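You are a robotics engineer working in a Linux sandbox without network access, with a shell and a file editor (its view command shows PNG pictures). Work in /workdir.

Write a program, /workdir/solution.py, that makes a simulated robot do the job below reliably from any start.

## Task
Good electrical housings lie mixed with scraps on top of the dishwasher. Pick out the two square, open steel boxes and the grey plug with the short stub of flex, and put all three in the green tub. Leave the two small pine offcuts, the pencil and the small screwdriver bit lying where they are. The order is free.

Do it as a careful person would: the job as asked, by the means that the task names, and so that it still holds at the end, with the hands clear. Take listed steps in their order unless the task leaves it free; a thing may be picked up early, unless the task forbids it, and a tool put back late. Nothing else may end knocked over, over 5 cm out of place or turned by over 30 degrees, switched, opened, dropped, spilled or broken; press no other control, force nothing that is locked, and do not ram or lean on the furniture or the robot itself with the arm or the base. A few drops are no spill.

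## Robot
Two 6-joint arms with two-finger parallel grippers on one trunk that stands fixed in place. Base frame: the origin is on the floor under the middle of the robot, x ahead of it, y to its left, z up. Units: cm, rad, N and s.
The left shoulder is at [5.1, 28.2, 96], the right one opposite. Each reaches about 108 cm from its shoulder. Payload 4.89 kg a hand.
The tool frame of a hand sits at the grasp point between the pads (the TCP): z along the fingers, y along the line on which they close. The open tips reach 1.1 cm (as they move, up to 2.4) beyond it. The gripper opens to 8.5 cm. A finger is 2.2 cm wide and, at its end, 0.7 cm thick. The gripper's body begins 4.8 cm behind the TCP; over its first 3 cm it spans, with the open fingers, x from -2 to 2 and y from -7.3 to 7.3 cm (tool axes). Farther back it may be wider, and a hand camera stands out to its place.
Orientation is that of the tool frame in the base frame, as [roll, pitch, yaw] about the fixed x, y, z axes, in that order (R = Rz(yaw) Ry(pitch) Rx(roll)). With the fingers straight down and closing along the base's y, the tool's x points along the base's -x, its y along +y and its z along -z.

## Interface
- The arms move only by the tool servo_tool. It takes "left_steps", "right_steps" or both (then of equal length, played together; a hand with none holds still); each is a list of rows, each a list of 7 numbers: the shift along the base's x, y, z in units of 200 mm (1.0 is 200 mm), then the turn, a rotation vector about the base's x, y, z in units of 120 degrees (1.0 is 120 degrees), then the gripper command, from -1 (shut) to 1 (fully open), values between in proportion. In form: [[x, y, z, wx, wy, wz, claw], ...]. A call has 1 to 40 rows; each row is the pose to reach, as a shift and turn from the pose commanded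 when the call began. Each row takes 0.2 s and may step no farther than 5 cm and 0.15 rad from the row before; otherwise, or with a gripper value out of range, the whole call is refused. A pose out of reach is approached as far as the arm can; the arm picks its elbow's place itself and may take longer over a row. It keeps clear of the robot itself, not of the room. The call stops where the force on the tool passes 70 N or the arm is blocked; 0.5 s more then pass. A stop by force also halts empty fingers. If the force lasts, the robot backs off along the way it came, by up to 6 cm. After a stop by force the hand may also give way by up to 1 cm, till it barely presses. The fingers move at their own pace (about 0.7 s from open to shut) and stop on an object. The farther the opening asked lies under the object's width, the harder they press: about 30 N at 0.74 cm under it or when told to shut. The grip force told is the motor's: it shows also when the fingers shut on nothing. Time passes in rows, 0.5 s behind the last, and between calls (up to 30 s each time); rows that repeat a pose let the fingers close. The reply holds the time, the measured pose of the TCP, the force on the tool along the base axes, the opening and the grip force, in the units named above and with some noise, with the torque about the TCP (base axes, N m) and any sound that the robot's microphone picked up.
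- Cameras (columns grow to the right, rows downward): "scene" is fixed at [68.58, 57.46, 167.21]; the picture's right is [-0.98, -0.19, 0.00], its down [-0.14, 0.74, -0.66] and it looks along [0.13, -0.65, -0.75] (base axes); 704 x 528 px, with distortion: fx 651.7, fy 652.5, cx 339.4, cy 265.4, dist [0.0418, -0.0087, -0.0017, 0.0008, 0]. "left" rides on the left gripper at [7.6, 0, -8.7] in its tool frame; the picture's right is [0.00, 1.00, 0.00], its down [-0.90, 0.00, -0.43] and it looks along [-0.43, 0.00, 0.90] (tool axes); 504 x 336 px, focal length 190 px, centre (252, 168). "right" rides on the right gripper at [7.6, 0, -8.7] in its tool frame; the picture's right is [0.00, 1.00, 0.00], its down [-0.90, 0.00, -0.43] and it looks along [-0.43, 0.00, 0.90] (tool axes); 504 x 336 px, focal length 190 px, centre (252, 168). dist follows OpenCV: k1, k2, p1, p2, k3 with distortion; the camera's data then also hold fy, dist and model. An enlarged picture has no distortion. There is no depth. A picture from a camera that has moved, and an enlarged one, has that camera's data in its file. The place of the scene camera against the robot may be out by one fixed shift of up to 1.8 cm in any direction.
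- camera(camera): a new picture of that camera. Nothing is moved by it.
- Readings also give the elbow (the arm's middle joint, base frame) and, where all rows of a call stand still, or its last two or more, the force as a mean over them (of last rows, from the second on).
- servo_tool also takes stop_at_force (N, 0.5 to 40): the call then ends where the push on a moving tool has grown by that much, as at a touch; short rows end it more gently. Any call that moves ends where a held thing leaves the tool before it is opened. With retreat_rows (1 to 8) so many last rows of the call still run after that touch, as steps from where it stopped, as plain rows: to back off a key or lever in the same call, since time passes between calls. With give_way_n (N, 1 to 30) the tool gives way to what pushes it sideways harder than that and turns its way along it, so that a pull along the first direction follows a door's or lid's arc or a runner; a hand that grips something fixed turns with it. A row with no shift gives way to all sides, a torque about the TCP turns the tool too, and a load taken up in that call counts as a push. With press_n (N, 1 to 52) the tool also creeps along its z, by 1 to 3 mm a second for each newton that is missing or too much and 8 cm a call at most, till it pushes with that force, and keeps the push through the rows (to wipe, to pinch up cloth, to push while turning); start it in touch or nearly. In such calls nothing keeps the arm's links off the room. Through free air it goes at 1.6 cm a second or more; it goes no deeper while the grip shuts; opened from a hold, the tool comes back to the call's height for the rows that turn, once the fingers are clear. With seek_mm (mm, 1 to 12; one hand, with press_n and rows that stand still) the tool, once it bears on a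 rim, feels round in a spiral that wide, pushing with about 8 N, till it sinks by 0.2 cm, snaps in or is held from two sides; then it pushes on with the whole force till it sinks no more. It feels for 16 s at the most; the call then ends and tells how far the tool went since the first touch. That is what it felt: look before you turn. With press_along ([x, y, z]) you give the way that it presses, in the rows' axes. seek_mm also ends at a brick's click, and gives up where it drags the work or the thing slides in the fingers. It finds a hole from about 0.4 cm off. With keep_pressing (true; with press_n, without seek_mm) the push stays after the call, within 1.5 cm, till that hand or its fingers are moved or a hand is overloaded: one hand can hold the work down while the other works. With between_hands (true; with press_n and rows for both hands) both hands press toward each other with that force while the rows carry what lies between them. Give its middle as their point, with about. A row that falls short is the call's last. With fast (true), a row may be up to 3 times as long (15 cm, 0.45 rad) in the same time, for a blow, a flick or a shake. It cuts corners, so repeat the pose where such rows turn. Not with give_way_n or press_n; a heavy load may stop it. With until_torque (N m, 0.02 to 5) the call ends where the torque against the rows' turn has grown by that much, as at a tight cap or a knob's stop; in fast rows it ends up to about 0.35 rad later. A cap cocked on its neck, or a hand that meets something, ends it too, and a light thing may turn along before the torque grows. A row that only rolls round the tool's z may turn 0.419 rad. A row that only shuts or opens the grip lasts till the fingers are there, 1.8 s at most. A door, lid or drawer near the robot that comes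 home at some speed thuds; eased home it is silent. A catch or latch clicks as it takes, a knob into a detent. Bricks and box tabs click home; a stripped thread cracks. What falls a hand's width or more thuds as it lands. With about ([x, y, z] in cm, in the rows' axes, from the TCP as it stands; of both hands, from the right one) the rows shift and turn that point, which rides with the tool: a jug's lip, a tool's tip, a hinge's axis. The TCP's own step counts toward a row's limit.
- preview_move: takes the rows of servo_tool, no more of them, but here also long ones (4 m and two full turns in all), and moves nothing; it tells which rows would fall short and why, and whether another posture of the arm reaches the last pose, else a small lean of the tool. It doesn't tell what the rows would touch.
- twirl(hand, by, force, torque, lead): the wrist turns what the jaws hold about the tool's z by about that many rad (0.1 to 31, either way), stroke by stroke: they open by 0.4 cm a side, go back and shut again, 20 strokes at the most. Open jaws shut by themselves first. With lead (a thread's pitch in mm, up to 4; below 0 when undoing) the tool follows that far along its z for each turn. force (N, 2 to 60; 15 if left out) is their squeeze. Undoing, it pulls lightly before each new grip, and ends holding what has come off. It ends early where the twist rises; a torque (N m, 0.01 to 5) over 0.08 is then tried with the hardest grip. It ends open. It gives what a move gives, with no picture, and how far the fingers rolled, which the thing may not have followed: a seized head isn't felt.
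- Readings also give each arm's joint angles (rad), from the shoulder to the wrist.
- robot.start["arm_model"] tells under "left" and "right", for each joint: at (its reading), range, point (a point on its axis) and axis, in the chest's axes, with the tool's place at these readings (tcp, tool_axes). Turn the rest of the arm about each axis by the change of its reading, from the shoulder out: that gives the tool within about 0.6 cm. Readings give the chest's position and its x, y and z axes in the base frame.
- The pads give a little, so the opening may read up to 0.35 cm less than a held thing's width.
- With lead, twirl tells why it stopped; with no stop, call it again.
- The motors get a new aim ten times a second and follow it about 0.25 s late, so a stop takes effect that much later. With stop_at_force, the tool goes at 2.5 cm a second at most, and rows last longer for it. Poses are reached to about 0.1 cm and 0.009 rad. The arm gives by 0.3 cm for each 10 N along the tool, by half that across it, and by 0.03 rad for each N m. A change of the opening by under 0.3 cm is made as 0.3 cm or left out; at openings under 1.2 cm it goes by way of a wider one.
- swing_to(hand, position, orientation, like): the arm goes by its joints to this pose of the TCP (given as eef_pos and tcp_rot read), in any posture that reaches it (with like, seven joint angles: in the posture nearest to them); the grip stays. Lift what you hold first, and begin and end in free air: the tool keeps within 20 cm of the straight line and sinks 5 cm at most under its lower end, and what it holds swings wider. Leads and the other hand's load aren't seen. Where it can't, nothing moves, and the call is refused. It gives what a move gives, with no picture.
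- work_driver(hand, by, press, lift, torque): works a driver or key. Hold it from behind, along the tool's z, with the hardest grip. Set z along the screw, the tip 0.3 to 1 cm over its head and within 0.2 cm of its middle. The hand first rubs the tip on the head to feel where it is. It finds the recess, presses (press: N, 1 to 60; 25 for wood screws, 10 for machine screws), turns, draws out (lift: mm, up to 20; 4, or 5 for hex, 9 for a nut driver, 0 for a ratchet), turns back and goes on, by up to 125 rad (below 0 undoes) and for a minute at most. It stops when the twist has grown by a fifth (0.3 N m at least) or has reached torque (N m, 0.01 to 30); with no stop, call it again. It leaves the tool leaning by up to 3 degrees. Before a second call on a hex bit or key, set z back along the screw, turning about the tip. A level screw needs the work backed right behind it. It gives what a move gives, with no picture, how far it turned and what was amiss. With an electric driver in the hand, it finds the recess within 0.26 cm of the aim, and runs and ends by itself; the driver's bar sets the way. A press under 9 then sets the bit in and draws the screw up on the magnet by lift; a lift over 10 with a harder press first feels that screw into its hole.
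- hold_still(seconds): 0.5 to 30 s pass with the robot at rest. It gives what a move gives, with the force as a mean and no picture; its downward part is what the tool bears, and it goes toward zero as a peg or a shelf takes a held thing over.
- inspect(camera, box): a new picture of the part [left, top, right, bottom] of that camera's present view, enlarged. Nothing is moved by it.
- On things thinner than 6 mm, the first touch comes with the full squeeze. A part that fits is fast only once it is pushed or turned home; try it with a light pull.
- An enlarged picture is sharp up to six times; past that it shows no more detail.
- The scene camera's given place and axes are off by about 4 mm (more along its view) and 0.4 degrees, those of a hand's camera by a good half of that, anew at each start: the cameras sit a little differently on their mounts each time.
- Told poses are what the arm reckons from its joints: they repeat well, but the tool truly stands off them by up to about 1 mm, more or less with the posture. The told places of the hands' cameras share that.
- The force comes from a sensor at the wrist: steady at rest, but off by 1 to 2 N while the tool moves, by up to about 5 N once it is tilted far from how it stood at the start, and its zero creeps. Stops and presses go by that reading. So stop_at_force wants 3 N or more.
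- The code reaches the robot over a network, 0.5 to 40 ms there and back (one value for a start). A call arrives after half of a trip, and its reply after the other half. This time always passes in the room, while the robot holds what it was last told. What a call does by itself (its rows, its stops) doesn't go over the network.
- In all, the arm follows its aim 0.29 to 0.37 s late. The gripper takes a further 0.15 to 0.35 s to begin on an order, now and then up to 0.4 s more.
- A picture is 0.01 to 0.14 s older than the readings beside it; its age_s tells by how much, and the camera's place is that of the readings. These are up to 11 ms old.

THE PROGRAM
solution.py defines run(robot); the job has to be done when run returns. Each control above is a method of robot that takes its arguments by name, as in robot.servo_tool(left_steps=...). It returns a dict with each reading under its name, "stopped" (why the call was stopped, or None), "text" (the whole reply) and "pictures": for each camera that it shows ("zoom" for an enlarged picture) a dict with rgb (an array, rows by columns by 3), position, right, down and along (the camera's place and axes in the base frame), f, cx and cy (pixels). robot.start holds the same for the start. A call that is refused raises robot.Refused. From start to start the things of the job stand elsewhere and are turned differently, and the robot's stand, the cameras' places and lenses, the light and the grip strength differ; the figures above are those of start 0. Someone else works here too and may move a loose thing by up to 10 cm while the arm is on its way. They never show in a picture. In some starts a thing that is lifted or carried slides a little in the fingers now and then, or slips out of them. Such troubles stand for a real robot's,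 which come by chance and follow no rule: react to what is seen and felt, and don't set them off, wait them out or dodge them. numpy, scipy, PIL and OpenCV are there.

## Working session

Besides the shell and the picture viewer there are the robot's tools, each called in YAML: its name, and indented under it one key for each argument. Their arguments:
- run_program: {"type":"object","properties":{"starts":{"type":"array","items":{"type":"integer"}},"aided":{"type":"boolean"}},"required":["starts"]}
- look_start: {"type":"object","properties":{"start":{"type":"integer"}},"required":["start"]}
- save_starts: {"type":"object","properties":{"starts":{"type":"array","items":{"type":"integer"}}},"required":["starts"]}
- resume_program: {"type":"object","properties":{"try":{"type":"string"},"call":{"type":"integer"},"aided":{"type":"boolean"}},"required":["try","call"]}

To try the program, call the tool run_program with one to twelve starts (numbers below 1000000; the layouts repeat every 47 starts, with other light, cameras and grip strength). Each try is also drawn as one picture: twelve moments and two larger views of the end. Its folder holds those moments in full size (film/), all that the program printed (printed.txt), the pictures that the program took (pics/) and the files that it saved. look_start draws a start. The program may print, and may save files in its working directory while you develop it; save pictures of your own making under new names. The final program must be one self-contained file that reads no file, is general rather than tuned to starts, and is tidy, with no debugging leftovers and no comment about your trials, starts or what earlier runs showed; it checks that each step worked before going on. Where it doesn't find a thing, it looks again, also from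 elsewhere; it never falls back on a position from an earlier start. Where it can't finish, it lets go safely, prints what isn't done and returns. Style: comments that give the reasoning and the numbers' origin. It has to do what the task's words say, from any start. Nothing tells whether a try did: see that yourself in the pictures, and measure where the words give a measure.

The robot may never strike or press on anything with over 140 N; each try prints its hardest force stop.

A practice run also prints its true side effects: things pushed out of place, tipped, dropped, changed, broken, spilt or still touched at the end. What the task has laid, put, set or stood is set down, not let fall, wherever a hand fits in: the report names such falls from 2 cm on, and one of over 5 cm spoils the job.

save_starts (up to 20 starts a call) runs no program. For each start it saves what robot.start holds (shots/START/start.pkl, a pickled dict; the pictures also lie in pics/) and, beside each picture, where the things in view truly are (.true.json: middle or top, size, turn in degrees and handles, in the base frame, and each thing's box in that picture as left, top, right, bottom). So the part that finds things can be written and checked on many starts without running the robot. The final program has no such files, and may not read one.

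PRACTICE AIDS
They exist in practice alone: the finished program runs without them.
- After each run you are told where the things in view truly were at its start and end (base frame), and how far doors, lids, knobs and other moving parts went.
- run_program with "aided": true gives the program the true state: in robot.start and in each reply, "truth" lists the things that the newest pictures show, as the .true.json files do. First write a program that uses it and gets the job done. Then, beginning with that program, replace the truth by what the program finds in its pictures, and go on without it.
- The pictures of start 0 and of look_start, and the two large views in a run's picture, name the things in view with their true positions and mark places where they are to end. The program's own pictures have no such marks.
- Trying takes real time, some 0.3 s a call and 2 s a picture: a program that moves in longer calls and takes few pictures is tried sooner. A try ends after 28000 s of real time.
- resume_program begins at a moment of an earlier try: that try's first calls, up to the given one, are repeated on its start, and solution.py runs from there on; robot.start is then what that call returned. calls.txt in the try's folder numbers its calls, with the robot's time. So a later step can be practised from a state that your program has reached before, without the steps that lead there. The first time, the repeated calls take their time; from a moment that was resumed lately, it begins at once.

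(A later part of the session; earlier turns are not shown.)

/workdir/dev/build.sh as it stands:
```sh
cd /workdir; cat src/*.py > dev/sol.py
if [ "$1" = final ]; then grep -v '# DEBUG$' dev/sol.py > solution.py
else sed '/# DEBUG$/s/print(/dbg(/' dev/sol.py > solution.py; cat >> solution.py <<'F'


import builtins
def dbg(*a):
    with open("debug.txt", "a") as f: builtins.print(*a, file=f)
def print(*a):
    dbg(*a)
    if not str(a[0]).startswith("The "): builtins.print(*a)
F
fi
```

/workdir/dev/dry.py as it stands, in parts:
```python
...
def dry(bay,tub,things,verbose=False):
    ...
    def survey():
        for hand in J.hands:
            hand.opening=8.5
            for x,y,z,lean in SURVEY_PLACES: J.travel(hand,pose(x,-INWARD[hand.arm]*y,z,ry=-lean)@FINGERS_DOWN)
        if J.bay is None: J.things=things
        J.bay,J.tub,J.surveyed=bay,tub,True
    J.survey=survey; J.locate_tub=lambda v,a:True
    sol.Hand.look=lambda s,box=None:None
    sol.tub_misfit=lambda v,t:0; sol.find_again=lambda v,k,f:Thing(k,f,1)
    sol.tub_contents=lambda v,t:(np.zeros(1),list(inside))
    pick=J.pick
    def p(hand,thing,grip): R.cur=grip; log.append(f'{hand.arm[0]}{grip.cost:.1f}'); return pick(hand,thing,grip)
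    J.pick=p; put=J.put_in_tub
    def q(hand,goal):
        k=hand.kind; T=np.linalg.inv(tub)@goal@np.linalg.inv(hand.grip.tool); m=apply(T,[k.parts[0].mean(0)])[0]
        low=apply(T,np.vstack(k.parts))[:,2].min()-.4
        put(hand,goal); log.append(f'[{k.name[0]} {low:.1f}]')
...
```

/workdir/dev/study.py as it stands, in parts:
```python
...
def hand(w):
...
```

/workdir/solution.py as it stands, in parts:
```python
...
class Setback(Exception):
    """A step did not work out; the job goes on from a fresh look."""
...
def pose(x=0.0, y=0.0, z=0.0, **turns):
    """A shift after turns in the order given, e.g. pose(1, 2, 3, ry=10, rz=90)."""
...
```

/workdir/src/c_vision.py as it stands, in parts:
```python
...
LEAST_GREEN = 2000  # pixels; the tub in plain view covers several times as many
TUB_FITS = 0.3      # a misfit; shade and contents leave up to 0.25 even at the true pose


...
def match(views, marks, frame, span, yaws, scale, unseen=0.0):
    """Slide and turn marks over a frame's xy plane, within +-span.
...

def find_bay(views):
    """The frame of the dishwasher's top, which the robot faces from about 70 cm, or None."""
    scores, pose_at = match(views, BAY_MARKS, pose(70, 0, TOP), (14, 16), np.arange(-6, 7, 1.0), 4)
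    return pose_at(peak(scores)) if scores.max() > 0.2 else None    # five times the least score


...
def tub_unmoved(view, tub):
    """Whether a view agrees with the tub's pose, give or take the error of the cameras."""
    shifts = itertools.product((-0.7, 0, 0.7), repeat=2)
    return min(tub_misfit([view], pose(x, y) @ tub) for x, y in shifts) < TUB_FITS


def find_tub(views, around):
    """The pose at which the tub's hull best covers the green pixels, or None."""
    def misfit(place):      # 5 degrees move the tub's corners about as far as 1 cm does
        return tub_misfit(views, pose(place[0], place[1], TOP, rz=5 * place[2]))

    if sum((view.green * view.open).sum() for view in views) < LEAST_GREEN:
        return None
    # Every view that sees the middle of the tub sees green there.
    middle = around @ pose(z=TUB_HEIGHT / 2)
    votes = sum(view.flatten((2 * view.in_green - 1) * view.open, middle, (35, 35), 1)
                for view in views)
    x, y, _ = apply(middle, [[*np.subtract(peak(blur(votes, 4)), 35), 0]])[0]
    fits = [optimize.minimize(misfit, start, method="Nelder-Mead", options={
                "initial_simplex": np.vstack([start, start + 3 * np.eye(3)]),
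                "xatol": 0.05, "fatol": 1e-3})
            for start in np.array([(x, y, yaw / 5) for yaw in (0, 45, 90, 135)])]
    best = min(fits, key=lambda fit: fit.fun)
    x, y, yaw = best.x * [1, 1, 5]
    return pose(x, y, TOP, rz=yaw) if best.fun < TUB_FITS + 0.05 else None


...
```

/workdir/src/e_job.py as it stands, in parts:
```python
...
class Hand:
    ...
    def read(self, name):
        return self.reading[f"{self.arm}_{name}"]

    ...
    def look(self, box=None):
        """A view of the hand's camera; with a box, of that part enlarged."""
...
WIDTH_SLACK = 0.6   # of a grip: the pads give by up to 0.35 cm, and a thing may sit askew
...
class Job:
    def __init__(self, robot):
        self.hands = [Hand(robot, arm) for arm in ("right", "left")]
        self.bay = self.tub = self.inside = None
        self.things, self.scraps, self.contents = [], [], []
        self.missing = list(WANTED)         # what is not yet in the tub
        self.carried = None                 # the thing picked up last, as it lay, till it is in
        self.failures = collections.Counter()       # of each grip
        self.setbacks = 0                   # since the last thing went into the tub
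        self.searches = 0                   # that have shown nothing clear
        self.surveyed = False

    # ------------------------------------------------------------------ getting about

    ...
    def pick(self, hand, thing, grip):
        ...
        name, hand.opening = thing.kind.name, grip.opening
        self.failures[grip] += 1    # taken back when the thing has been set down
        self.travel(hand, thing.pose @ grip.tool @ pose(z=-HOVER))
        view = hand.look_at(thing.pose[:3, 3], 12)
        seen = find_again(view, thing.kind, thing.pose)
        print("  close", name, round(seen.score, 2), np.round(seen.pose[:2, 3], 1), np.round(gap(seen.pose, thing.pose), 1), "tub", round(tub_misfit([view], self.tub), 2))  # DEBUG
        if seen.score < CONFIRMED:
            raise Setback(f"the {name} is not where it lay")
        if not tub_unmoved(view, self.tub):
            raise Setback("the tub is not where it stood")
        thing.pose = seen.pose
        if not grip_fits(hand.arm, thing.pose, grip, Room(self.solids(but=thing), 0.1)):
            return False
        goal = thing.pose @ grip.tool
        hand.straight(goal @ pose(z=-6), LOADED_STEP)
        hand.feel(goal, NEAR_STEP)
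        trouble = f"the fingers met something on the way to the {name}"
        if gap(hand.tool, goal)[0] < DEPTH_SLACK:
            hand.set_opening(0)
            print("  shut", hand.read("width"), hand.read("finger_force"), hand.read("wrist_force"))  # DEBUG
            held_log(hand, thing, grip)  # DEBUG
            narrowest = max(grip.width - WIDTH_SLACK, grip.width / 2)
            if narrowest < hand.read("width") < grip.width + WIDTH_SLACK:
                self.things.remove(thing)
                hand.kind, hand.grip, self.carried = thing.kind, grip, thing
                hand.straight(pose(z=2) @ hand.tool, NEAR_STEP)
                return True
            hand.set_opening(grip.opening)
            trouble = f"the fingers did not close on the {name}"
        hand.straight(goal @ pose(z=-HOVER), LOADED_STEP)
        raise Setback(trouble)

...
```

```bash
cd /workdir; python - <<'F'
def edit(p, pairs):
    s=open(p).read()
    for a,b in pairs:
        assert s.count(a)==1,a
        s=s.replace(a,b)
    open(p,'w').write(s)
edit('src/c_vision.py',[
('''TUB_FITS = 0.3      # a misfit; shade and contents leave up to 0.25 even at the true pose
''','''# Misfits of the tub: about 0.1 at its true pose, 0.2 if it stands 3 cm off, and 0.4 at 6 cm.
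TUB_IN_PLACE, TUB_RECOGNISED = 0.14, 0.35
'''),
("for x, y in shifts) < TUB_FITS\n","for x, y in shifts) < TUB_IN_PLACE\n"),
("if best.fun < TUB_FITS + 0.05 else None","if best.fun < TUB_RECOGNISED else None"),
('''def find_bay(views):''','''def lies_elsewhere(view, thing):
    """Whether a thing matches clearly better up to 8 cm away than within 1.2 cm of its pose."""
    scores, _ = match([view], thing.kind.marks, thing.pose, (8, 8), range(-15, 16, 5), 5, 0.4)
    return scores.max() > scores[40 - 6:40 + 7, 40 - 6:40 + 7].max() + 0.1


def find_bay(views):'''),
])
edit('src/e_job.py',[
("            held_log(hand, thing, grip)  # DEBUG\n",""),
('''            if narrowest < hand.read("width") < grip.width + WIDTH_SLACK:
''','''            # A box that was moved at the last moment may be caught by another of its walls.
            if (narrowest < hand.read("width") < grip.width + WIDTH_SLACK
                    and not lies_elsewhere(hand.look(), thing)):
'''),
('''trouble = f"the fingers did not close on the {name}"''','''trouble = f"the fingers did not close on the {name} as planned"'''),
('''        if not tub_unmoved(view, self.tub):
            raise Setback("the tub is not where it stood")
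        thing.pose = seen.pose
''','''        # This view shows little of the tub, so the survey that follows a doubt has the last word.
        self.tub_doubted = not (self.tub_doubted or tub_unmoved(view, self.tub))
        if self.tub_doubted:
            raise Setback("the tub seems to have been moved")
        thing.pose = seen.pose
'''),
("        self.surveyed = False\n\n    # ---","        self.surveyed = self.tub_doubted = False\n\n    # ---"),
])
F
bash dev/build.sh; awk 'length>100 && !/DEBUG/ && !/dbg/{print FNR": "length}' solution.py; cd dev; export OMP_NUM_THREADS=1; sed -i 's/sol.tub_misfit=lambda v,t:0;/sol.tub_misfit=lambda v,t:0; sol.lies_elsewhere=lambda v,t:False;/' dry.py; python dry.py 0 2 4 6 8 10 12 14 16 18 > /tmp/d1.txt 2>&1 & python dry.py 1 3 5 7 9 11 13 15 17 19 > /tmp/d2.txt 2>&1; wait; cat /tmp/d1.txt /tmp/d2.txt | cut -c1-150
```

```text
ok   0 tub 102,17  l0.0 [b 0.0] r0.5 l0.0 [b 1.2] l0.5 [p 3.5]  7s
ok   2 tub 100,16  l0.0 [b 0.0] r1.0 l0.0 [b 1.0] l0.0 [p 3.5]  8s
ok   4 tub 104,17  l0.0 [b 0.0] r0.5 l0.0 [b 3.5] l0.5 [p 4.8]  6s
ok   6 tub 101,20  l0.0 [b -0.0] r0.0 l0.0 [b 1.1] l0.0 [p 3.5]  7s
ok   8 tub 95,16  l0.0 [b -0.0] l1.0 [b 3.5] l1.5 [p 3.5]  6s
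ok   10 tub 90,13  l0.0 [b 0.0] r0.5 l0.0 [b 2.8] l0.5 [p 3.5]  8s
ok   12 tub 106,17  l0.0 [b 1.7] r0.5 l0.0 [b 3.5] l1.0 [p 4.6]  8s
ok   14 tub 95,11  l0.0 [b -0.0] r0.0 l0.0 [b 3.5] l0.0 [p 3.5]  7s
ok   16 tub 100,17  l0.0 [b -0.0] r3.0 l0.0 [b 2.5] l4.0 l0.0 [p 3.5]  9s
ok   18 tub 94,12  l0.0 [b 0.0] r0.0 l0.0 [b 2.6] l1.0 [p 3.5]  8s
ok   1 tub 93,10  l0.0 [b 0.3] l1.5 [b 1.0] l0.5 [p 3.5]  7s
ok   3 tub 92,15  l0.0 [b -0.0] r0.0 l0.0 [b 2.2] l0.0 [p 3.5]  7s
ok   5 tub 89,13  l0.0 [b -0.0] r0.0 l0.0 [b 2.7] r4.0 l0.0 [p 3.5]  7s
ok   7 tub 98,13  l0.0 [b -0.0] l1.0 [b 2.5] l0.5 [p 3.5]  6s
ok   9 tub 87,12  l0.0 [b -0.0] r0.0 l0.0 [b 1.7] l1.0 [p 3.5]  6s
ok   11 tub 93,-0  l0.5 r0.0 [b -0.0] r0.0 [b 1.4] r0.0 [p 3.5]  9s
ok   13 tub 98,7  l0.0 [b 0.1] r0.0 l0.0 [b 2.6] l1.0 [p 4.3]  8s
ok   15 tub 100,16  l0.0 [b 0.0] r0.5 l0.0 [b 2.4] l0.5 [p 3.4]  9s
ok   17 tub 102,17  l0.0 [b 0.0] r0.5 l0.0 [b 2.6] l1.5 [p 3.5]  8s
ok   19 tub 102,15  l0.0 [b 0.2] l1.5 [b 4.0] r2.5 l0.0 [p 3.5]  9s
```

run_program:
  starts: [58,51,55,67,68,72,76,102,105,110,113,122]
  aided: false

```text
start 58: the program ran to its end; ended at 228 s after 89 calls; force stops 0; side effects: none; picture: runs/033_start58/film.png
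truly, at the start (base frame, cm): single steel back box middle [94.2, 14.5, 82.9], turned 108.0 degrees; green tub middle [92.9, -0.5, 88.4], turned -3.0 degrees; single steel back box middle [94.5, -26.7, 82.9], turned 104.0 degrees; plug with a flex stub middle [76.2, -25.2, 82.4], turned -14.0 degrees
truly, at the end (base frame, cm): single steel back box middle [88.0, -1.6, 85.1], turned -94.0 degrees; green tub middle [92.1, -0.5, 88.4], turned -4.0 degrees; single steel back box middle [94.8, -0.8, 83.3], turned -93.0 degrees; plug with a flex stub middle [91.4, 0.1, 85.5], turned -113.0 degrees
truly, parts that move: built-in dishwasher program dial turns from 0 (shut) to 240 (open) degrees: 0 at the start, 0 to 0 on the way, 0 at the end; top peninsula drawer slides from 0 (shut) to 400 (open) mm: 0 at the start, 0 to 0 on the way, 0 at the end
Both boxes and the plug are in the tub.

start 51: the program ran to its end; ended at 241 s after 96 calls; force stops 0; side effects: none; picture: runs/033_start51/film.png
truly, at the start (base frame, cm): single steel back box middle [85.9, 15.6, 82.9], turned 160.0 degrees; green tub middle [104.1, 16.8, 88.4], turned 174.0 degrees; single steel back box middle [94.2, -13.3, 82.9], turned -177.0 degrees; plug with a flex stub middle [79.1, -17.1, 82.4], turned -21.0 degrees
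truly, at the end (base frame, cm): single steel back box middle [106.7, 14.8, 83.3], turned -80.0 degrees; green tub middle [104.1, 15.9, 88.4], turned 172.0 degrees; single steel back box middle [105.9, 16.7, 86.8], turned 80.0 degrees; plug with a flex stub middle [105.7, 16.1, 89.7], turned -96.0 degrees
truly, parts that move: built-in dishwasher program dial turns from 0 (shut) to 240 (open) degrees: 0 at the start, 0 to 0 on the way, 0 at the end
Looking again, as the box slipped from the left hand.
Both boxes and the plug are in the tub.

start 55: the program ran to its end; ended at 257 s after 97 calls; force stops 0; side effects: none; picture: runs/033_start55/film.png
truly, at the start (base frame, cm): single steel back box middle [81.0, 6.7, 82.9], turned 5.0 degrees; green tub middle [95.0, 16.3, 88.4], turned 0.0 degrees; single steel back box middle [89.5, -9.6, 82.9], turned 177.0 degrees; plug with a flex stub middle [80.5, -26.6, 82.4], turned 97.0 degrees; pine offcut middle [71.0, 6.3, 81.9], turned 60.0 degrees
truly, at the end (base frame, cm): single steel back box middle [99.1, 16.6, 83.3], turned -91.0 degrees; green tub middle [95.0, 16.3, 88.4], turned 0.0 degrees; single steel back box middle [90.9, 16.6, 83.3], turned 88.0 degrees; plug with a flex stub middle [95.1, 17.5, 87.9], turned -106.0 degrees
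truly, parts that move: built-in dishwasher program dial turns from 0 (shut) to 240 (open) degrees: 0 at the start, 0 to 0 on the way, 0 at the end; top peninsula drawer slides from 0 (shut) to 400 (open) mm: 0 at the start, 0 to 0 on the way, 0 at the end
Looking again, as the plug is not where it lay.
Both boxes and the plug are in the tub.

start 67: the program ran to its end; ended at 193 s after 83 calls; force stops 0; side effects: none; picture: runs/033_start67/film.png
truly, at the start (base frame, cm): single steel back box middle [76.8, 22.3, 82.9], turned -99.0 degrees; green tub middle [95.0, 17.4, 88.4], turned 0.0 degrees; single steel back box middle [74.2, -25.2, 82.9], turned -155.0 degrees; plug with a flex stub middle [76.3, -6.7, 82.4], turned -180.0 degrees
truly, at the end (base frame, cm): green tub middle [95.0, 17.4, 88.4], turned 0.0 degrees; single steel back box middle [91.2, 16.7, 86.8], turned 91.0 degrees; plug with a flex stub middle [95.1, 18.9, 86.3], turned -102.0 degrees
truly, parts that move: built-in dishwasher program dial turns from 0 (shut) to 240 (open) degrees: 0 at the start, 0 to 0 on the way, 0 at the end; top peninsula drawer slides from 0 (shut) to 400 (open) mm: 0 at the start, 0 to 0 on the way, 0 at the end; built-in dishwasher door turns from 0 (shut) to 88 (open) degrees: -0 at the start, -0 to -0 on the way, -0 at the end
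Both boxes and the plug are in the tub.

start 68: the program ran to its end; ended at 291 s after 121 calls; force stops 0; side effects: none; picture: runs/033_start68/film.png
truly, at the start (base frame, cm): single steel back box middle [70.3, 14.2, 82.9], turned 176.0 degrees; green tub middle [95.4, 16.7, 88.4], turned 164.0 degrees; single steel back box middle [92.7, -24.4, 82.9], turned 125.0 degrees; plug with a flex stub middle [72.8, -16.6, 82.4], turned -71.0 degrees
truly, at the end (base frame, cm): single steel back box middle [94.3, 17.3, 83.3], turned 55.0 degrees; green tub middle [95.4, 16.7, 88.4], turned 164.0 degrees; single steel back box middle [92.2, 18.0, 86.8], turned 76.0 degrees; plug with a flex stub middle [97.2, 14.7, 87.0], turned -118.0 degrees
truly, parts that move: built-in dishwasher program dial turns from 0 (shut) to 240 (open) degrees: 0 at the start, 0 to 0 on the way, 0 at the end; top peninsula drawer slides from 0 (shut) to 400 (open) mm: 0 at the start, 0 to 0 on the way, 0 at the end
Looking again, as the box slipped from the left hand.
Looking again, as the box slipped from the right hand.
Looking again, as the box slipped from the left hand.
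Both boxes and the plug are in the tub.

start 72: the program ran to its end; ended at 231 s after 95 calls; force stops 0; side effects: none; picture: runs/033_start72/film.png
truly, at the start (base frame, cm): single steel back box middle [75.5, 16.0, 82.9], turned -95.0 degrees; green tub middle [104.8, 18.2, 88.4], turned -94.0 degrees; single steel back box middle [85.2, 4.2, 82.9], turned 174.0 degrees; plug with a flex stub middle [71.4, -16.3, 82.4], turned 7.0 degrees
truly, at the end (base frame, cm): single steel back box middle [106.6, 19.3, 83.3], turned -3.0 degrees; green tub middle [105.1, 18.1, 88.4], turned -94.0 degrees; single steel back box middle [106.8, 17.4, 86.8], turned 176.0 degrees; plug with a flex stub middle [107.0, 15.7, 89.6], turned -3.0 degrees
truly, parts that move: built-in dishwasher program dial turns from 0 (shut) to 240 (open) degrees: 0 at the start, 0 to 0 on the way, 0 at the end; built-in dishwasher door turns from 0 (shut) to 88 (open) degrees: -0 at the start, -0 to -0 on the way, -0 at the end
Looking again, as the box slipped from the left hand.
Both boxes and the plug are in the tub.

start 76: the program ran to its end; ended at 235 s after 98 calls; force stops 0; side effects: none; picture: runs/033_start76/film.png
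truly, at the start (base frame, cm): single steel back box middle [70.5, 23.8, 82.9], turned 4.0 degrees; green tub middle [88.2, 23.3, 88.4], turned 10.0 degrees; single steel back box middle [80.6, -20.0, 82.9], turned 134.0 degrees; plug with a flex stub middle [72.4, -3.2, 82.4], turned -150.0 degrees; pine offcut middle [71.0, 12.9, 81.9], turned 60.0 degrees
truly, at the end (base frame, cm): single steel back box middle [83.9, 22.6, 83.3], turned -80.0 degrees; green tub middle [88.1, 23.3, 88.4], turned 10.0 degrees; single steel back box middle [90.8, 23.9, 85.0], turned -80.0 degrees; plug with a flex stub middle [90.3, 23.5, 89.1], turned -64.0 degrees
truly, parts that move: built-in dishwasher program dial turns from 0 (shut) to 240 (open) degrees: 0 at the start, 0 to 0 on the way, 0 at the end; top peninsula drawer slides from 0 (shut) to 400 (open) mm: 0 at the start, 0 to 0 on the way, 0 at the end; built-in dishwasher door turns from 0 (shut) to 88 (open) degrees: -0 at the start, -0 to -0 on the way, -0 at the end
Looking again, as the box slipped from the left hand.
Both boxes and the plug are in the tub.

start 102: the program ran to its end; ended at 198 s after 78 calls; force stops 0; side effects: none; picture: runs/033_start102/film.png
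truly, at the start (base frame, cm): single steel back box middle [81.0, 6.7, 82.9], turned 5.0 degrees; green tub middle [95.0, 16.3, 88.4], turned 0.0 degrees; single steel back box middle [89.5, -9.6, 82.9], turned 177.0 degrees; plug with a flex stub middle [80.5, -26.6, 82.4], turned 97.0 degrees; pine offcut middle [71.0, 6.3, 81.9], turned 60.0 degrees
truly, at the end (base frame, cm): single steel back box middle [99.4, 16.9, 83.3], turned -90.0 degrees; green tub middle [95.1, 16.3, 88.4], turned 0.0 degrees; single steel back box middle [91.3, 16.9, 83.3], turned 94.0 degrees; plug with a flex stub middle [95.7, 17.4, 86.6], turned -100.0 degrees
truly, parts that move: built-in dishwasher program dial turns from 0 (shut) to 240 (open) degrees: 0 at the start, 0 to 0 on the way, 0 at the end; top peninsula drawer slides from 0 (shut) to 400 (open) mm: 0 at the start, 0 to 0 on the way, 0 at the end
Both boxes and the plug are in the tub.

start 105: the program ran to its end; ended at 234 s after 90 calls; force stops 0; side effects: none; picture: runs/033_start105/film.png
truly, at the start (base frame, cm): single steel back box middle [94.2, 14.5, 82.9], turned 108.0 degrees; green tub middle [92.9, -0.5, 88.4], turned -3.0 degrees; single steel back box middle [94.5, -26.7, 82.9], turned 104.0 degrees; plug with a flex stub middle [76.2, -25.2, 82.4], turned -14.0 degrees
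truly, at the end (base frame, cm): single steel back box middle [92.5, -0.8, 86.8], turned -83.0 degrees; green tub middle [92.9, -0.5, 88.4], turned -3.0 degrees; single steel back box middle [90.3, -0.1, 83.3], turned -93.0 degrees; plug with a flex stub middle [91.0, 0.0, 89.2], turned -103.0 degrees
truly, parts that move: built-in dishwasher program dial turns from 0 (shut) to 240 (open) degrees: 0 at the start, 0 to 0 on the way, 0 at the end; top peninsula drawer slides from 0 (shut) to 400 (open) mm: 0 at the start, 0 to 0 on the way, 0 at the end
Both boxes and the plug are in the tub.

start 110: the program ran to its end; ended at 336 s after 139 calls; force stops 0; side effects: none; picture: runs/033_start110/film.png
truly, at the start (base frame, cm): single steel back box middle [74.5, 21.2, 82.9], turned 53.0 degrees; green tub middle [100.0, 17.0, 88.4], turned 0.0 degrees; single steel back box middle [106.5, -8.3, 82.9], turned -74.0 degrees; plug with a flex stub middle [73.1, -20.5, 82.4], turned 92.0 degrees; pine offcut middle [76.0, 7.0, 81.9], turned 60.0 degrees
truly, at the end (base frame, cm): single steel back box middle [94.1, 22.1, 83.3], turned 91.0 degrees; green tub middle [96.4, 22.7, 88.4], turned 0.0 degrees; single steel back box middle [95.9, 22.7, 86.8], turned 86.0 degrees; plug with a flex stub middle [94.5, 22.1, 89.6], turned -81.0 degrees
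truly, parts that move: built-in dishwasher program dial turns from 0 (shut) to 240 (open) degrees: 0 at the start, 0 to 0 on the way, 0 at the end; top peninsula drawer slides from 0 (shut) to 400 (open) mm: 0 at the start, 0 to 0 on the way, 0 at the end
Looking again, as the tub seems to have been moved.
Looking again, as the box slipped from the right hand.
Looking again, as the fingers met something on the way to the plug.
Both boxes and the plug are in the tub.

start 113: the program ran to its end; ended at 343 s after 126 calls; force stops 0; side effects: none; picture: runs/033_start113/film.png
truly, at the start (base frame, cm): single steel back box middle [81.8, 20.1, 82.9], turned 107.0 degrees; green tub middle [102.1, 14.7, 88.4], turned -90.0 degrees; single steel back box middle [91.0, -13.1, 82.9], turned -160.0 degrees; plug with a flex stub middle [80.0, -24.0, 82.4], turned -169.0 degrees
truly, at the end (base frame, cm): single steel back box middle [96.9, 10.3, 83.3], turned 2.0 degrees; green tub middle [96.1, 14.2, 88.4], turned -89.0 degrees; single steel back box middle [96.0, 18.2, 83.3], turned -2.0 degrees; plug with a flex stub middle [96.6, 12.3, 86.3], turned 11.0 degrees
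truly, parts that move: built-in dishwasher program dial turns from 0 (shut) to 240 (open) degrees: 0 at the start, 0 to 0 on the way, 0 at the end; top peninsula drawer slides from 0 (shut) to 400 (open) mm: 0 at the start, 0 to 0 on the way, 0 at the end
Looking again, as the tub seems to have been moved.
Both boxes and the plug are in the tub.

start 122: the program ran to its end; ended at 429 s after 173 calls; force stops 0; side effects: none; picture: runs/033_start122/film.png
truly, at the start (base frame, cm): single steel back box middle [77.8, 14.0, 82.9], turned -83.0 degrees; green tub middle [92.1, 13.8, 88.4], turned -70.0 degrees; single steel back box middle [91.2, -25.6, 82.9], turned 148.0 degrees; plug with a flex stub middle [78.6, -17.7, 82.4], turned -95.0 degrees
truly, at the end (base frame, cm): single steel back box middle [94.6, 12.9, 86.8], turned 20.0 degrees; green tub middle [96.0, 10.2, 88.4], turned -70.0 degrees; single steel back box middle [95.6, 13.3, 83.3], turned -162.0 degrees; plug with a flex stub middle [97.8, 8.8, 90.0], turned 23.0 degrees
truly, parts that move: built-in dishwasher power button slides from 0 (shut) to 2 (open) mm: -0 at the start, -0 to -0 on the way, -0 at the end; built-in dishwasher program dial turns from 0 (shut) to 240 (open) degrees: 0 at the start, 0 to 0 on the way, 0 at the end; top peninsula drawer slides from 0 (shut) to 400 (open) mm: 0 at the start, 0 to 0 on the way, 0 at the end; built-in dishwasher door turns from 0 (shut) to 88 (open) degrees: -0 at the start, -0 to -0 on the way, -0 at the end
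Looking again, as the tub seems to have been moved.
Looking again, as the box slipped from the left hand.
Looking again, as the box slipped from the left hand.
Looking again, as the box slipped from the left hand.
Looking again, as the box slipped from the left hand.
Both boxes and the plug are in the tub.
```

```bash
cd /workdir; bash dev/build.sh final; grep -n -i "debug\|dbg" solution.py; awk 'length>100' solution.py | wc -l; wc -l solution.py; python -B -c "import solution; print('ok')"; ls
```

```text
0
1208 solution.py
ok
dev
pics
runs
shots
solution.py
src
start0
```

```bash
cd /workdir; sed -n 1,420p solution.py
```

```text
"""Put the two steel back boxes and the plug from the dishwasher top into the green tub.

The hand cameras find the dishwasher bay, the tub and the three things by matching their
known outlines.  All that is seen goes into a height map, against which each grip and each
move of the hand is checked.  The tub is narrower than the hand and stands near the end of
the arm's reach, so the pose in which a thing is set down in it is searched for.  A thing
that the arm nearest to the tub cannot grip well is first laid within its reach.

Units: cm, N and degrees.  Poses are 4 x 4 matrices in the base frame; a thing's own frame
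has its origin under its middle, on what it stands on.
"""
import collections
import functools
import itertools
import math
from dataclasses import dataclass

import cv2
import numpy as np
from scipy import ndimage, optimize
from scipy.spatial.transform import Rotation


class Setback(Exception):
    """A step did not work out; the job goes on from a fresh look."""


# ---------------------------------------------------------------------------- geometry

def pose(x=0.0, y=0.0, z=0.0, **turns):
    """A shift after turns in the order given, e.g. pose(1, 2, 3, ry=10, rz=90)."""
    result = np.eye(4)
    for name, angle in turns.items():
        turn = Rotation.from_euler(name[1], angle, degrees=True).as_matrix()
        result[:3, :3] = turn @ result[:3, :3]
    result[:3, 3] = x, y, z
    return result


def apply(frame, points):
    """Points of a frame (or of a stack of frames) in the frame's parent."""
    return np.asarray(points) @ np.swapaxes(frame[..., :3, :3], -1, -2) + frame[..., None, :3, 3]


def gap(a, b):
    """Distance and angle between two poses."""
    angle = Rotation.from_matrix(a[:3, :3] @ b[:3, :3].T).magnitude()
    return float(np.linalg.norm(a[:3, 3] - b[:3, 3])), math.degrees(angle)


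def trace(corners, spacing=0.7):
    """Points along a polyline."""
    corners = np.asarray(corners, float)
    return np.vstack([np.linspace(a, b, int(np.linalg.norm(b - a) / spacing) + 2)
                      for a, b in zip(corners, corners[1:])])


def prism(profile, axis, low, high):
    """Points on the edges of a prism; the profile lies across the axis (0, 1 or 2)."""
    ends = [np.insert(np.array(profile, float), axis, end, axis=1) for end in (low, high)]
    rings = [trace(np.vstack([end, end[:1]])) for end in ends]
    return np.vstack(rings + [trace(pair) for pair in zip(*ends)])


def ring(radius, z, spacing):
    """Points on a level circle, so many degrees apart."""
    angles = np.radians(np.arange(0, 360, spacing))
    return np.c_[radius * np.cos(angles), radius * np.sin(angles), np.full(len(angles), z)]


def block(x0, x1, y0, y1, z0, z1):
    return prism([(x0, y0), (x1, y0), (x1, y1), (x0, y1)], 2, z0, z1)


# ---------------------------------------------------------------------------- the robot

# The arm's measures, from robot.start["arm_model"].
BASE = {"left": np.array([6.0, 42.0]), "right": np.array([6.0, -42.0])}
INWARD = {"left": -1, "right": 1}   # the sign of y toward the other arm
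SHOULDER_Z = 96.0
ARM_LENGTH = 81.7                   # upper arm and forearm
WRIST_ASIDE = 13.4                  # from the forearm's plane inward to the wrist
WRIST_AHEAD = 10.0                  # from the wrist's first joint to its second
WRIST_RADIUS = 7.0                  # of the joints' housings, with a margin
TOOL_LENGTH = 24.2                  # from there to the TCP
REACH_RESERVE = 0.7                 # keeps the elbow bent by 15 degrees, where it moves well
MAX_TWIST = 160.0                   # the last joint ends at 175 degrees either way
FULL_OPENING = 8.5
FINGERS_DOWN = pose(ry=180)
CAMERA = np.array([7.6, 0.0, -8.7])  # in the tool frame, as are its right, down and along
CAMERA_AXES = pose(rz=90, ry=-25.5)
FOCAL_LENGTH, PICTURE_HALF = 190.0, np.array([252, 168])


def fingertip(opening):
    """How far the tips stand beyond the TCP: they swing on 5.7 cm links."""
    return math.sqrt(5.7 ** 2 - (opening / 2 - 0.52) ** 2) - 3.2


def finger_parts(opening):
    """The palm and the linkage in the tool frame, measured in side views of the hand."""
    face, tip = opening / 2, fingertip(opening)
    root = tip - 3.8
    elbow_y = np.interp(opening, [0, 5, 8.5], [6.2, 6.85, 6.85])
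    elbow_z = np.interp(opening, [0, 5, 8.5], [-6.2, -7.5, -8.6])
    finger = [
        prism([(face, tip), (face + 0.7, tip), (face + 1.25, tip - 0.6), (face + 1.25, root),
               (face, root)], 0, -1.1, 1.1),
        prism([(face + 0.2, root), (face + 2.95, root - 0.55), (face + 3.2, root - 1.1),
               (elbow_y, elbow_z + 0.3), (elbow_y - 0.3, elbow_z - 0.6), (3.7, -10.1)],
              0, -1.35, 1.35),
        prism([(face + 1.35, root - 1.4), (face + 0.15, root - 1.4), (0.6, -7.6), (2.0, -8.2)],
              0, -1.95, 1.95)]
    palm = prism([(-2, -4.8), (2, -4.8), (4.2, -8), (3.7, -10.1), (-3.7, -10.1), (-4.2, -8)],
                 0, -1.5, 1.5)
    return finger + [part * [1, -1, 1] for part in finger] + [palm]


@functools.lru_cache(maxsize=None)
def hand_points(opening):
    """The whole hand: fingers, camera on its stalk, the block opposite, and the round body."""
    camera = prism([(8.6, -8.25), (9.6, -10.3), (7.35, -11.4), (6.45, -9.35)], 1, -1.3, 1.3)
    stalk = prism([(6.9, -10.2), (3.7, -11.3), (3.7, -12.3), (7.3, -11.1)], 1, -0.6, 0.6)
    body = [ring(3.75, z, 18) for z in np.arange(-10.1, -20, -1.2)]
    parts = finger_parts(opening) + [camera, stalk, block(-5.45, -3.3, -1.7, 1.7, -11.9, -8.25),
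                                     *body]
    return np.unique(np.round(np.vstack(parts), 2), axis=0)


# ---------------------------------------------------------------------------- the things
# Sizes were measured in the hand cameras' pictures.

TOP = 81.2                          # height of the dishwasher's top
TUB_HALF = np.array([8.5, 6.0])
TUB_WALL = 0.4                      # also the thickness of its floor
TUB_HEIGHT = 14.5
BOX_HALF, BOX_WALL, BOX_HEIGHT = 3.6, 0.3, 3.5
PLUG_HALF, PLUG_HEIGHT = 2.5, 2.4
PIN_LENGTH, PIN_WIDTH, PINS_HALF, FLEX_WIDTH = 1.9, 0.65, 1.4, 0.7
FLEX = np.array([(-1.1, -2.6), (-1.8, -5.1), (-1.6, -6.0), (-0.1, -8.2), (1.4, -8.55),
                 (2.3, -8.2), (3.8, -6.8)])
SCRAP_HEIGHT = 1.5                  # the offcuts are the tallest scraps
RAIL_HEIGHT = 2.0                   # of the steel channel along the front

# What stands round the top, as x0, x1, y0, y1, height, from the middle of the front rail's
# inner edge: front and left rails, a bracket, both cabinets, the back panel, a pillar.
FURNITURE = [(-9, 0.2, -30, 30, RAIL_HEIGHT), (0, 47, 27.8, 30.3, 2.2), (30, 35.5, 24.7, 28, 4.0),
             (-11, 48, -90, -29.8, 5.9), (-11, 48, 30.2, 90, 5.9), (46.3, 50, -90, 47, 6.5),
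             (20, 52, 46, 90, 150)]
BAY_MIDDLE = np.array([23.0, -1.0])
BAY_HALF = np.array([23.0, 28.8])


@dataclass(eq=False)
class Mark:
    """A level line on a thing, and the cue that shows it in a picture."""
    cue: str
    height: float
    corners: list


@dataclass(eq=False)
class Grip:
    """Where the tool stands in a thing's frame, and how wide the held part is."""
    tool: np.ndarray
    width: float
    opening: float      # on the way in
    cost: float

    @property
    def release(self):
        """An opening that frees the thing and keeps the hand slim."""
        return min(self.width + 1.6, FULL_OPENING)


@dataclass(eq=False)
class Kind:
    """A thing in one of the ways that it can lie."""
    name: str
    marks: list
    symmetry: int       # it looks the same again after a turn by this angle
    parts: list         # convex solids; the first is the body
    grips: list

    @property
    def least_cost(self):
        return min(grip.cost for grip in self.grips)


@dataclass(eq=False)
class Thing:
    kind: Kind
    pose: np.ndarray
    score: float

    @property
    def solids(self):
        return [apply(self.pose, part) for part in self.kind.parts]


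def rectangle(half_x, half_y, height, trim):
    """The four edges of a level face, without its rounded corners."""
    x, y = half_x - trim, half_y - trim
    return ([Mark("edge", height, [(side, -y), (side, y)]) for side in (-half_x, half_x)]
            + [Mark("edge", height, [(-x, side), (x, side)]) for side in (-half_y, half_y)])


def grips_at(spots, height, heading, width, opening, cost, pitches=range(-50, 51, 10)):
    """Grips with the fingertips at these spots, closing across the heading.

    The hand may be pitched about the closing line (above 0: toward the heading), which leaves
    the pads flat on the thing; that lengthens the arm's reach and avoids what stands near.
    """
    grips = []
    for (x, y), pitch, flip in itertools.product(spots, pitches, (0, 180)):
        raised = height + 0.8 * abs(math.sin(math.radians(pitch)))     # for the tips' corners
        tips = pose(x, y, raised, ry=pitch, rz=heading) @ pose(rz=flip)
        tool = tips @ FINGERS_DOWN @ pose(z=-fingertip(width))
        grips.append(Grip(tool, width, opening, cost + abs(pitch) / 20))
    return grips


def furniture(bay):
    return [apply(bay, block(x0, x1, y0, y1, height, height))
            for x0, x1, y0, y1, height in FURNITURE]


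def tub_solids(tub):
    """The floor and the four walls."""
    (x, y), wall = TUB_HALF, TUB_WALL
    walls = [block(x - wall, x, -y, y, 0, TUB_HEIGHT), block(-x, x, y - wall, y, 0, TUB_HEIGHT)]
    parts = [block(-x, x, -y, y, 0, wall)] + walls + [part * [-1, -1, 1] for part in walls]
    return [apply(tub, part) for part in parts]


def box_kinds():
    half, wall = BOX_HALF, BOX_HALF - BOX_WALL / 2
    solid = [block(-half, half, -half, half, 0, BOX_HEIGHT)]
    rim = rectangle(wall, wall, BOX_HEIGHT, 0.5)
    lugs = [Mark("brass", BOX_HEIGHT - 0.2, [(side, -0.3), (side, 0.3)]) for side in (-2.9, 2.9)]
    # Pinching a wall keeps the hand slim and lets the box hang far below it.  The two walls
    # with a screw lug are the second choice.
    pinches = [grip for heading, spots, cost in ((0, [(0, -wall), (0, wall)], 0.0),
                                                 (90, [(-wall, 0), (wall, 0)], 1.0))
               for grip in grips_at(spots, BOX_HEIGHT - 1.9, heading, BOX_WALL, 2.8, cost)]
    spans = [grip for heading, spots in ((0, [(-1.8, 0), (0, 0), (1.8, 0)]),
                                         (90, [(0, -1.8), (0, 0), (0, 1.8)]))
             for grip in grips_at(spots, BOX_HEIGHT - 2.1, heading, 2 * half, FULL_OPENING, 3.0)]
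    edgewise = (grips_at([(0, 0)], 2 * half - 2.0, 0, BOX_HEIGHT, 6.5, 1.0)
                + grips_at([(0, 0)], 2 * half - 2.0, 90, 2 * half, FULL_OPENING, 3.0))
    return [Kind("box", rim + lugs, 180, solid, pinches + spans),
            # A box that has slipped from the hand may lie on its face or on a side.
            Kind("box", rim, 90, solid, spans),
            Kind("box", rectangle(half, BOX_HEIGHT / 2, 2 * half, 0.4), 180,
                 [block(-half, half, -BOX_HEIGHT / 2, BOX_HEIGHT / 2, 0, 2 * half)], edgewise)]


def plug_kind(side):
    """The plug with its pins along x; lying on its other face (side -1) it is mirrored."""
    half, flex = PLUG_HALF, FLEX * [1, side]
    flex_height = PLUG_HEIGHT / 2 - 0.55 * side
    marks = rectangle(half, half, PLUG_HEIGHT - 0.7, 0.9) + [
        Mark("pale", PLUG_HEIGHT, [(-1.4, -1.4), (1.4, -1.4), (1.4, 1.4), (-1.4, 1.4)]),
        Mark("brass", 1.3, [(half + 0.9, -1.1), (half + 0.9, 1.1)])]
    marks += [Mark("dark", flex_height, flex[first:first + 3]) for first in (0, 2, 4)]
    parts = [block(-half, half, -half, half, 0, PLUG_HEIGHT),
             block(half, half + PIN_LENGTH, -PINS_HALF, PINS_HALF, 0.4, 2.0)]
    for a, b in zip(flex, flex[1:]):
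        across = FLEX_WIDTH / 2 * np.array([a[1] - b[1], b[0] - a[0]]) / np.linalg.norm(b - a)
        parts.append(prism([a - across, b - across, b + across, a + across], 2,
                           flex_height - 0.5, flex_height + 0.5))
    # The body is taken beside the flex.  Against a wall it is taken from its back to its pins,
    # and in a corner by the pins or by the stiff root of the flex.
    root, pins = flex[1] - flex[0], [(half + 1.3, 0)]
    grips = (grips_at([(0.8, 0)], 0.6, 0, 2 * half, 7.2, 0.0)
             + grips_at([(0.8, 0)], 0.6, 0, 2 * half, 6.2, 1.0)
             + grips_at([(PIN_LENGTH / 2, 0)], 0.4, 90, 2 * half + PIN_LENGTH, 8.2, 2.0)
             + grips_at(pins, 0.25, 0, 2 * PINS_HALF, 4.2, 3.0, (0, 10, 20))
             + grips_at([flex[0] + 0.6 * root], 0.2, math.degrees(math.atan2(root[1], root[0])),
                        FLEX_WIDTH, 2.3, 3.5, (0, 10, 20, 30)))
    if side == 1:       # the earth pin then stands free, 0.8 cm above the other two
        grips += grips_at(pins, 1.1, 0, PIN_WIDTH, 1.8, 4.0, (-10, 0, 10, 20))
    return Kind("plug", marks, 360, parts, grips)


KINDS = {"box": box_kinds(), "plug": [plug_kind(1), plug_kind(-1)]}
BAY_MARKS = ([Mark("edge", 5.6, [(2, y), (20, y)]) for y in (-31.65, -29.9, 30.3, 32.1)]
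             + [Mark("edge", 1.5, [(x, -20), (x, 20)]) for x in (-8.2, -7.2, -0.8, 0.1)]
             + [Mark("edge", 2.0, [(2, 28), (20, 28)])])


# ---------------------------------------------------------------------------- seeing

LEAST_GREEN = 2000  # pixels; the tub in plain view covers several times as many
# Misfits of the tub: about 0.1 at its true pose, 0.2 if it stands 3 cm off, and 0.4 at 6 cm.
TUB_IN_PLACE, TUB_RECOGNISED = 0.14, 0.35


class View:
    """One picture of a hand camera, and which of its pixels the robot does not cover."""

    def __init__(self, picture, covering):
        self.picture = picture
        rgb = picture["rgb"].astype(np.float32)
        self.log = np.log(rgb + 15)     # contrasts then do not depend on the exposure
        red, green, blue = np.moveaxis(cv2.GaussianBlur(rgb, (0, 0), 1.0), 2, 0)
        # The tub is green by 0.4 to 0.6, less in deep shade; its sheen on the steel by up to 0.4.
        saturation = (green - np.maximum(red, blue) - 3) / np.maximum(green, 1)
        self.green, self.vivid = (np.float32(saturation > least) for least in (0.3, 0.42))
        self.in_green = np.float32(ndimage.binary_fill_holes(self.green))   # with its contents
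        self.open = np.pad(np.ones_like(self.green[1:-1, 1:-1]), 1)     # nothing beyond the border
        self.hide(covering)

    def hide(self, solids):
        """Leave out the pixels of these solids, and a rim round them."""
        for solid in solids:
            self.open *= cv2.dilate(self.shadow(solid), np.ones((11, 11))) == 0

    def project(self, points):
        """Pixel coordinates; what lies behind the camera goes far out of the picture."""
        picture = self.picture
        rays = points - picture["position"]
        scale = picture["f"] / np.maximum(rays @ picture["along"], 0.5)
        return np.stack([picture["cx"] - 0.5 + scale * (rays @ picture["right"]),
                         picture["cy"] - 0.5 + scale * (rays @ picture["down"])], -1)

    def shadow(self, points):
        """The pixels that a convex solid covers."""
        mask = np.zeros(self.green.shape, np.uint8)
        hull = cv2.convexHull(np.round(16 * self.project(points)).astype(np.int32))
        cv2.fillConvexPoly(mask, hull, 255, cv2.LINE_AA, shift=4)
        return mask.astype(np.float32) / 255

    def flatten(self, image, frame, half, scale):
        """An image of this view laid on a frame's xy plane: rows along x, columns along y."""
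        x, y = np.meshgrid(*[np.arange(-n, n + 1) / scale for n in half], indexing="ij")
        pixels = self.project(apply(frame, np.dstack([x, y, 0 * x]))).astype(np.float32)
        return cv2.remap(image, pixels, None, cv2.INTER_LINEAR, borderMode=cv2.BORDER_REPLICATE)


def blur(image, sigma):
    return cv2.GaussianBlur(image, (0, 0), sigma)


def cue_maps(views, frame, half, scale):
    """How strongly each cue shows on a plane, from 0 to 1, over the views that see the spot.

    What truly lies on the plane falls on the same spot in all views; all else is thinned out.
    """
    sums, seen = {}, 0.0
    for view in views:
        usable = view.flatten(view.open * (1 - view.green), frame, half, scale) > 0.99
        weight = cv2.erode(usable.astype(np.float32), np.ones((3, 3)), iterations=scale // 3)
        colour = blur(view.flatten(view.log, frame, half, scale), 0.08 * scale)
        grey = colour.mean(axis=2)
        # Edges as the doubled angle of the gradient, so that both flanks of a rim add up.
        dx, dy = (slope * scale for slope in np.gradient(grey))
        xx, yy, xy = (blur(product, 0.12 * scale) for product in (dx * dx, dy * dy, dx * dy))
        energy = xx + yy + 0.35 ** 2    # the top's mottling stays under a slope of 0.35 a cm
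        around = blur(grey * weight, 1.5 * scale) / (blur(weight, 1.5 * scale) + 1e-4)
        wider = blur(grey * weight, 4.0 * scale) / (blur(weight, 4.0 * scale) + 1e-4)
        yellow = (colour[..., 0] + colour[..., 1]) / 2 - colour[..., 2]
        cues = {"edge": ((xx - yy) + 2j * xy) / energy,
                "dark": np.clip((around - grey) / 0.4, 0, 1),
                "pale": np.clip(0.3 + (grey - wider) / 0.4, 0, 1) * (yellow < 0.25),
                "brass": np.clip((yellow - 0.15) / 0.35, 0, 1)}
        for name, cue in cues.items():
            sums[name] = sums.get(name, 0) + weight * cue
        seen = seen + weight
    cues = {name: total / np.maximum(seen, 1) for name, total in sums.items()}
    return {**cues, "unseen": np.maximum(1 - seen, 0)}


def match(views, marks, frame, span, yaws, scale, unseen=0.0):
    """Slide and turn marks over a frame's xy plane, within +-span.

    Gives the best score at each place, and a function from a place's index to its pose.  The
    score is a geometric mean, so every mark has to show, not only a few strong ones.  Parts
    that no view sees score as given by "unseen".
    """
    span = np.round(np.multiply(span, scale)).astype(int)
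    border = int(scale * max(np.linalg.norm(mark.corners, axis=1).max() for mark in marks)) + 2
    maps = {height: cue_maps(views, frame @ pose(z=height), span + border, scale)
            for height in {mark.height for mark in marks}}
    lines = [trace(mark.corners, max(0.5, math.dist(*mark.corners[:2]) / 12)) for mark in marks]
    scores = np.ones((len(yaws), *(2 * span + 1)), np.float32)
    for score, yaw in zip(scores, yaws):
        turn = pose(rz=yaw)[:2, :2]
        for mark, line in zip(marks, lines):
            cue = maps[mark.height][mark.cue]
            if mark.cue == "edge":
                along = complex(*turn @ (line[-1] - line[0]))
                cue = -(cue * np.complex64((abs(along) / along) ** 2)).real
            cue = cue + unseen * maps[mark.height]["unseen"]
            spots = np.round(scale * line @ turn.T).astype(int) + border
            total = sum(cue[i:i + score.shape[0], j:j + score.shape[1]] for i, j in spots)
            score *= np.maximum(total / len(line), 0.04) ** (1 / len(marks))

    def pose_at(index):
        return frame @ pose(*(np.array(index) - span) / scale,
                            rz=yaws[scores[:, index[0], index[1]].argmax()])
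    return scores.max(axis=0), pose_at


def peak(scores):
    return np.unravel_index(scores.argmax(), scores.shape)


def refine(views, kind, frame, unseen=0.0):
    """The thing near this pose, to a millimetre and a degree."""
    scores, pose_at = match(views, kind.marks, frame, (0.8, 0.8), range(-6, 7), 10, unseen)
    return Thing(kind, pose_at(peak(scores)), float(scores.max()))


def find_again(view, kind, frame):
    """The thing within 2 cm and 20 degrees of this pose; the fingers may cover some of it."""
    scores, pose_at = match([view], kind.marks, frame, (2, 2), range(-15, 16, 5), 5, 0.4)
    return refine([view], kind, pose_at(peak(scores)), 0.4)
```

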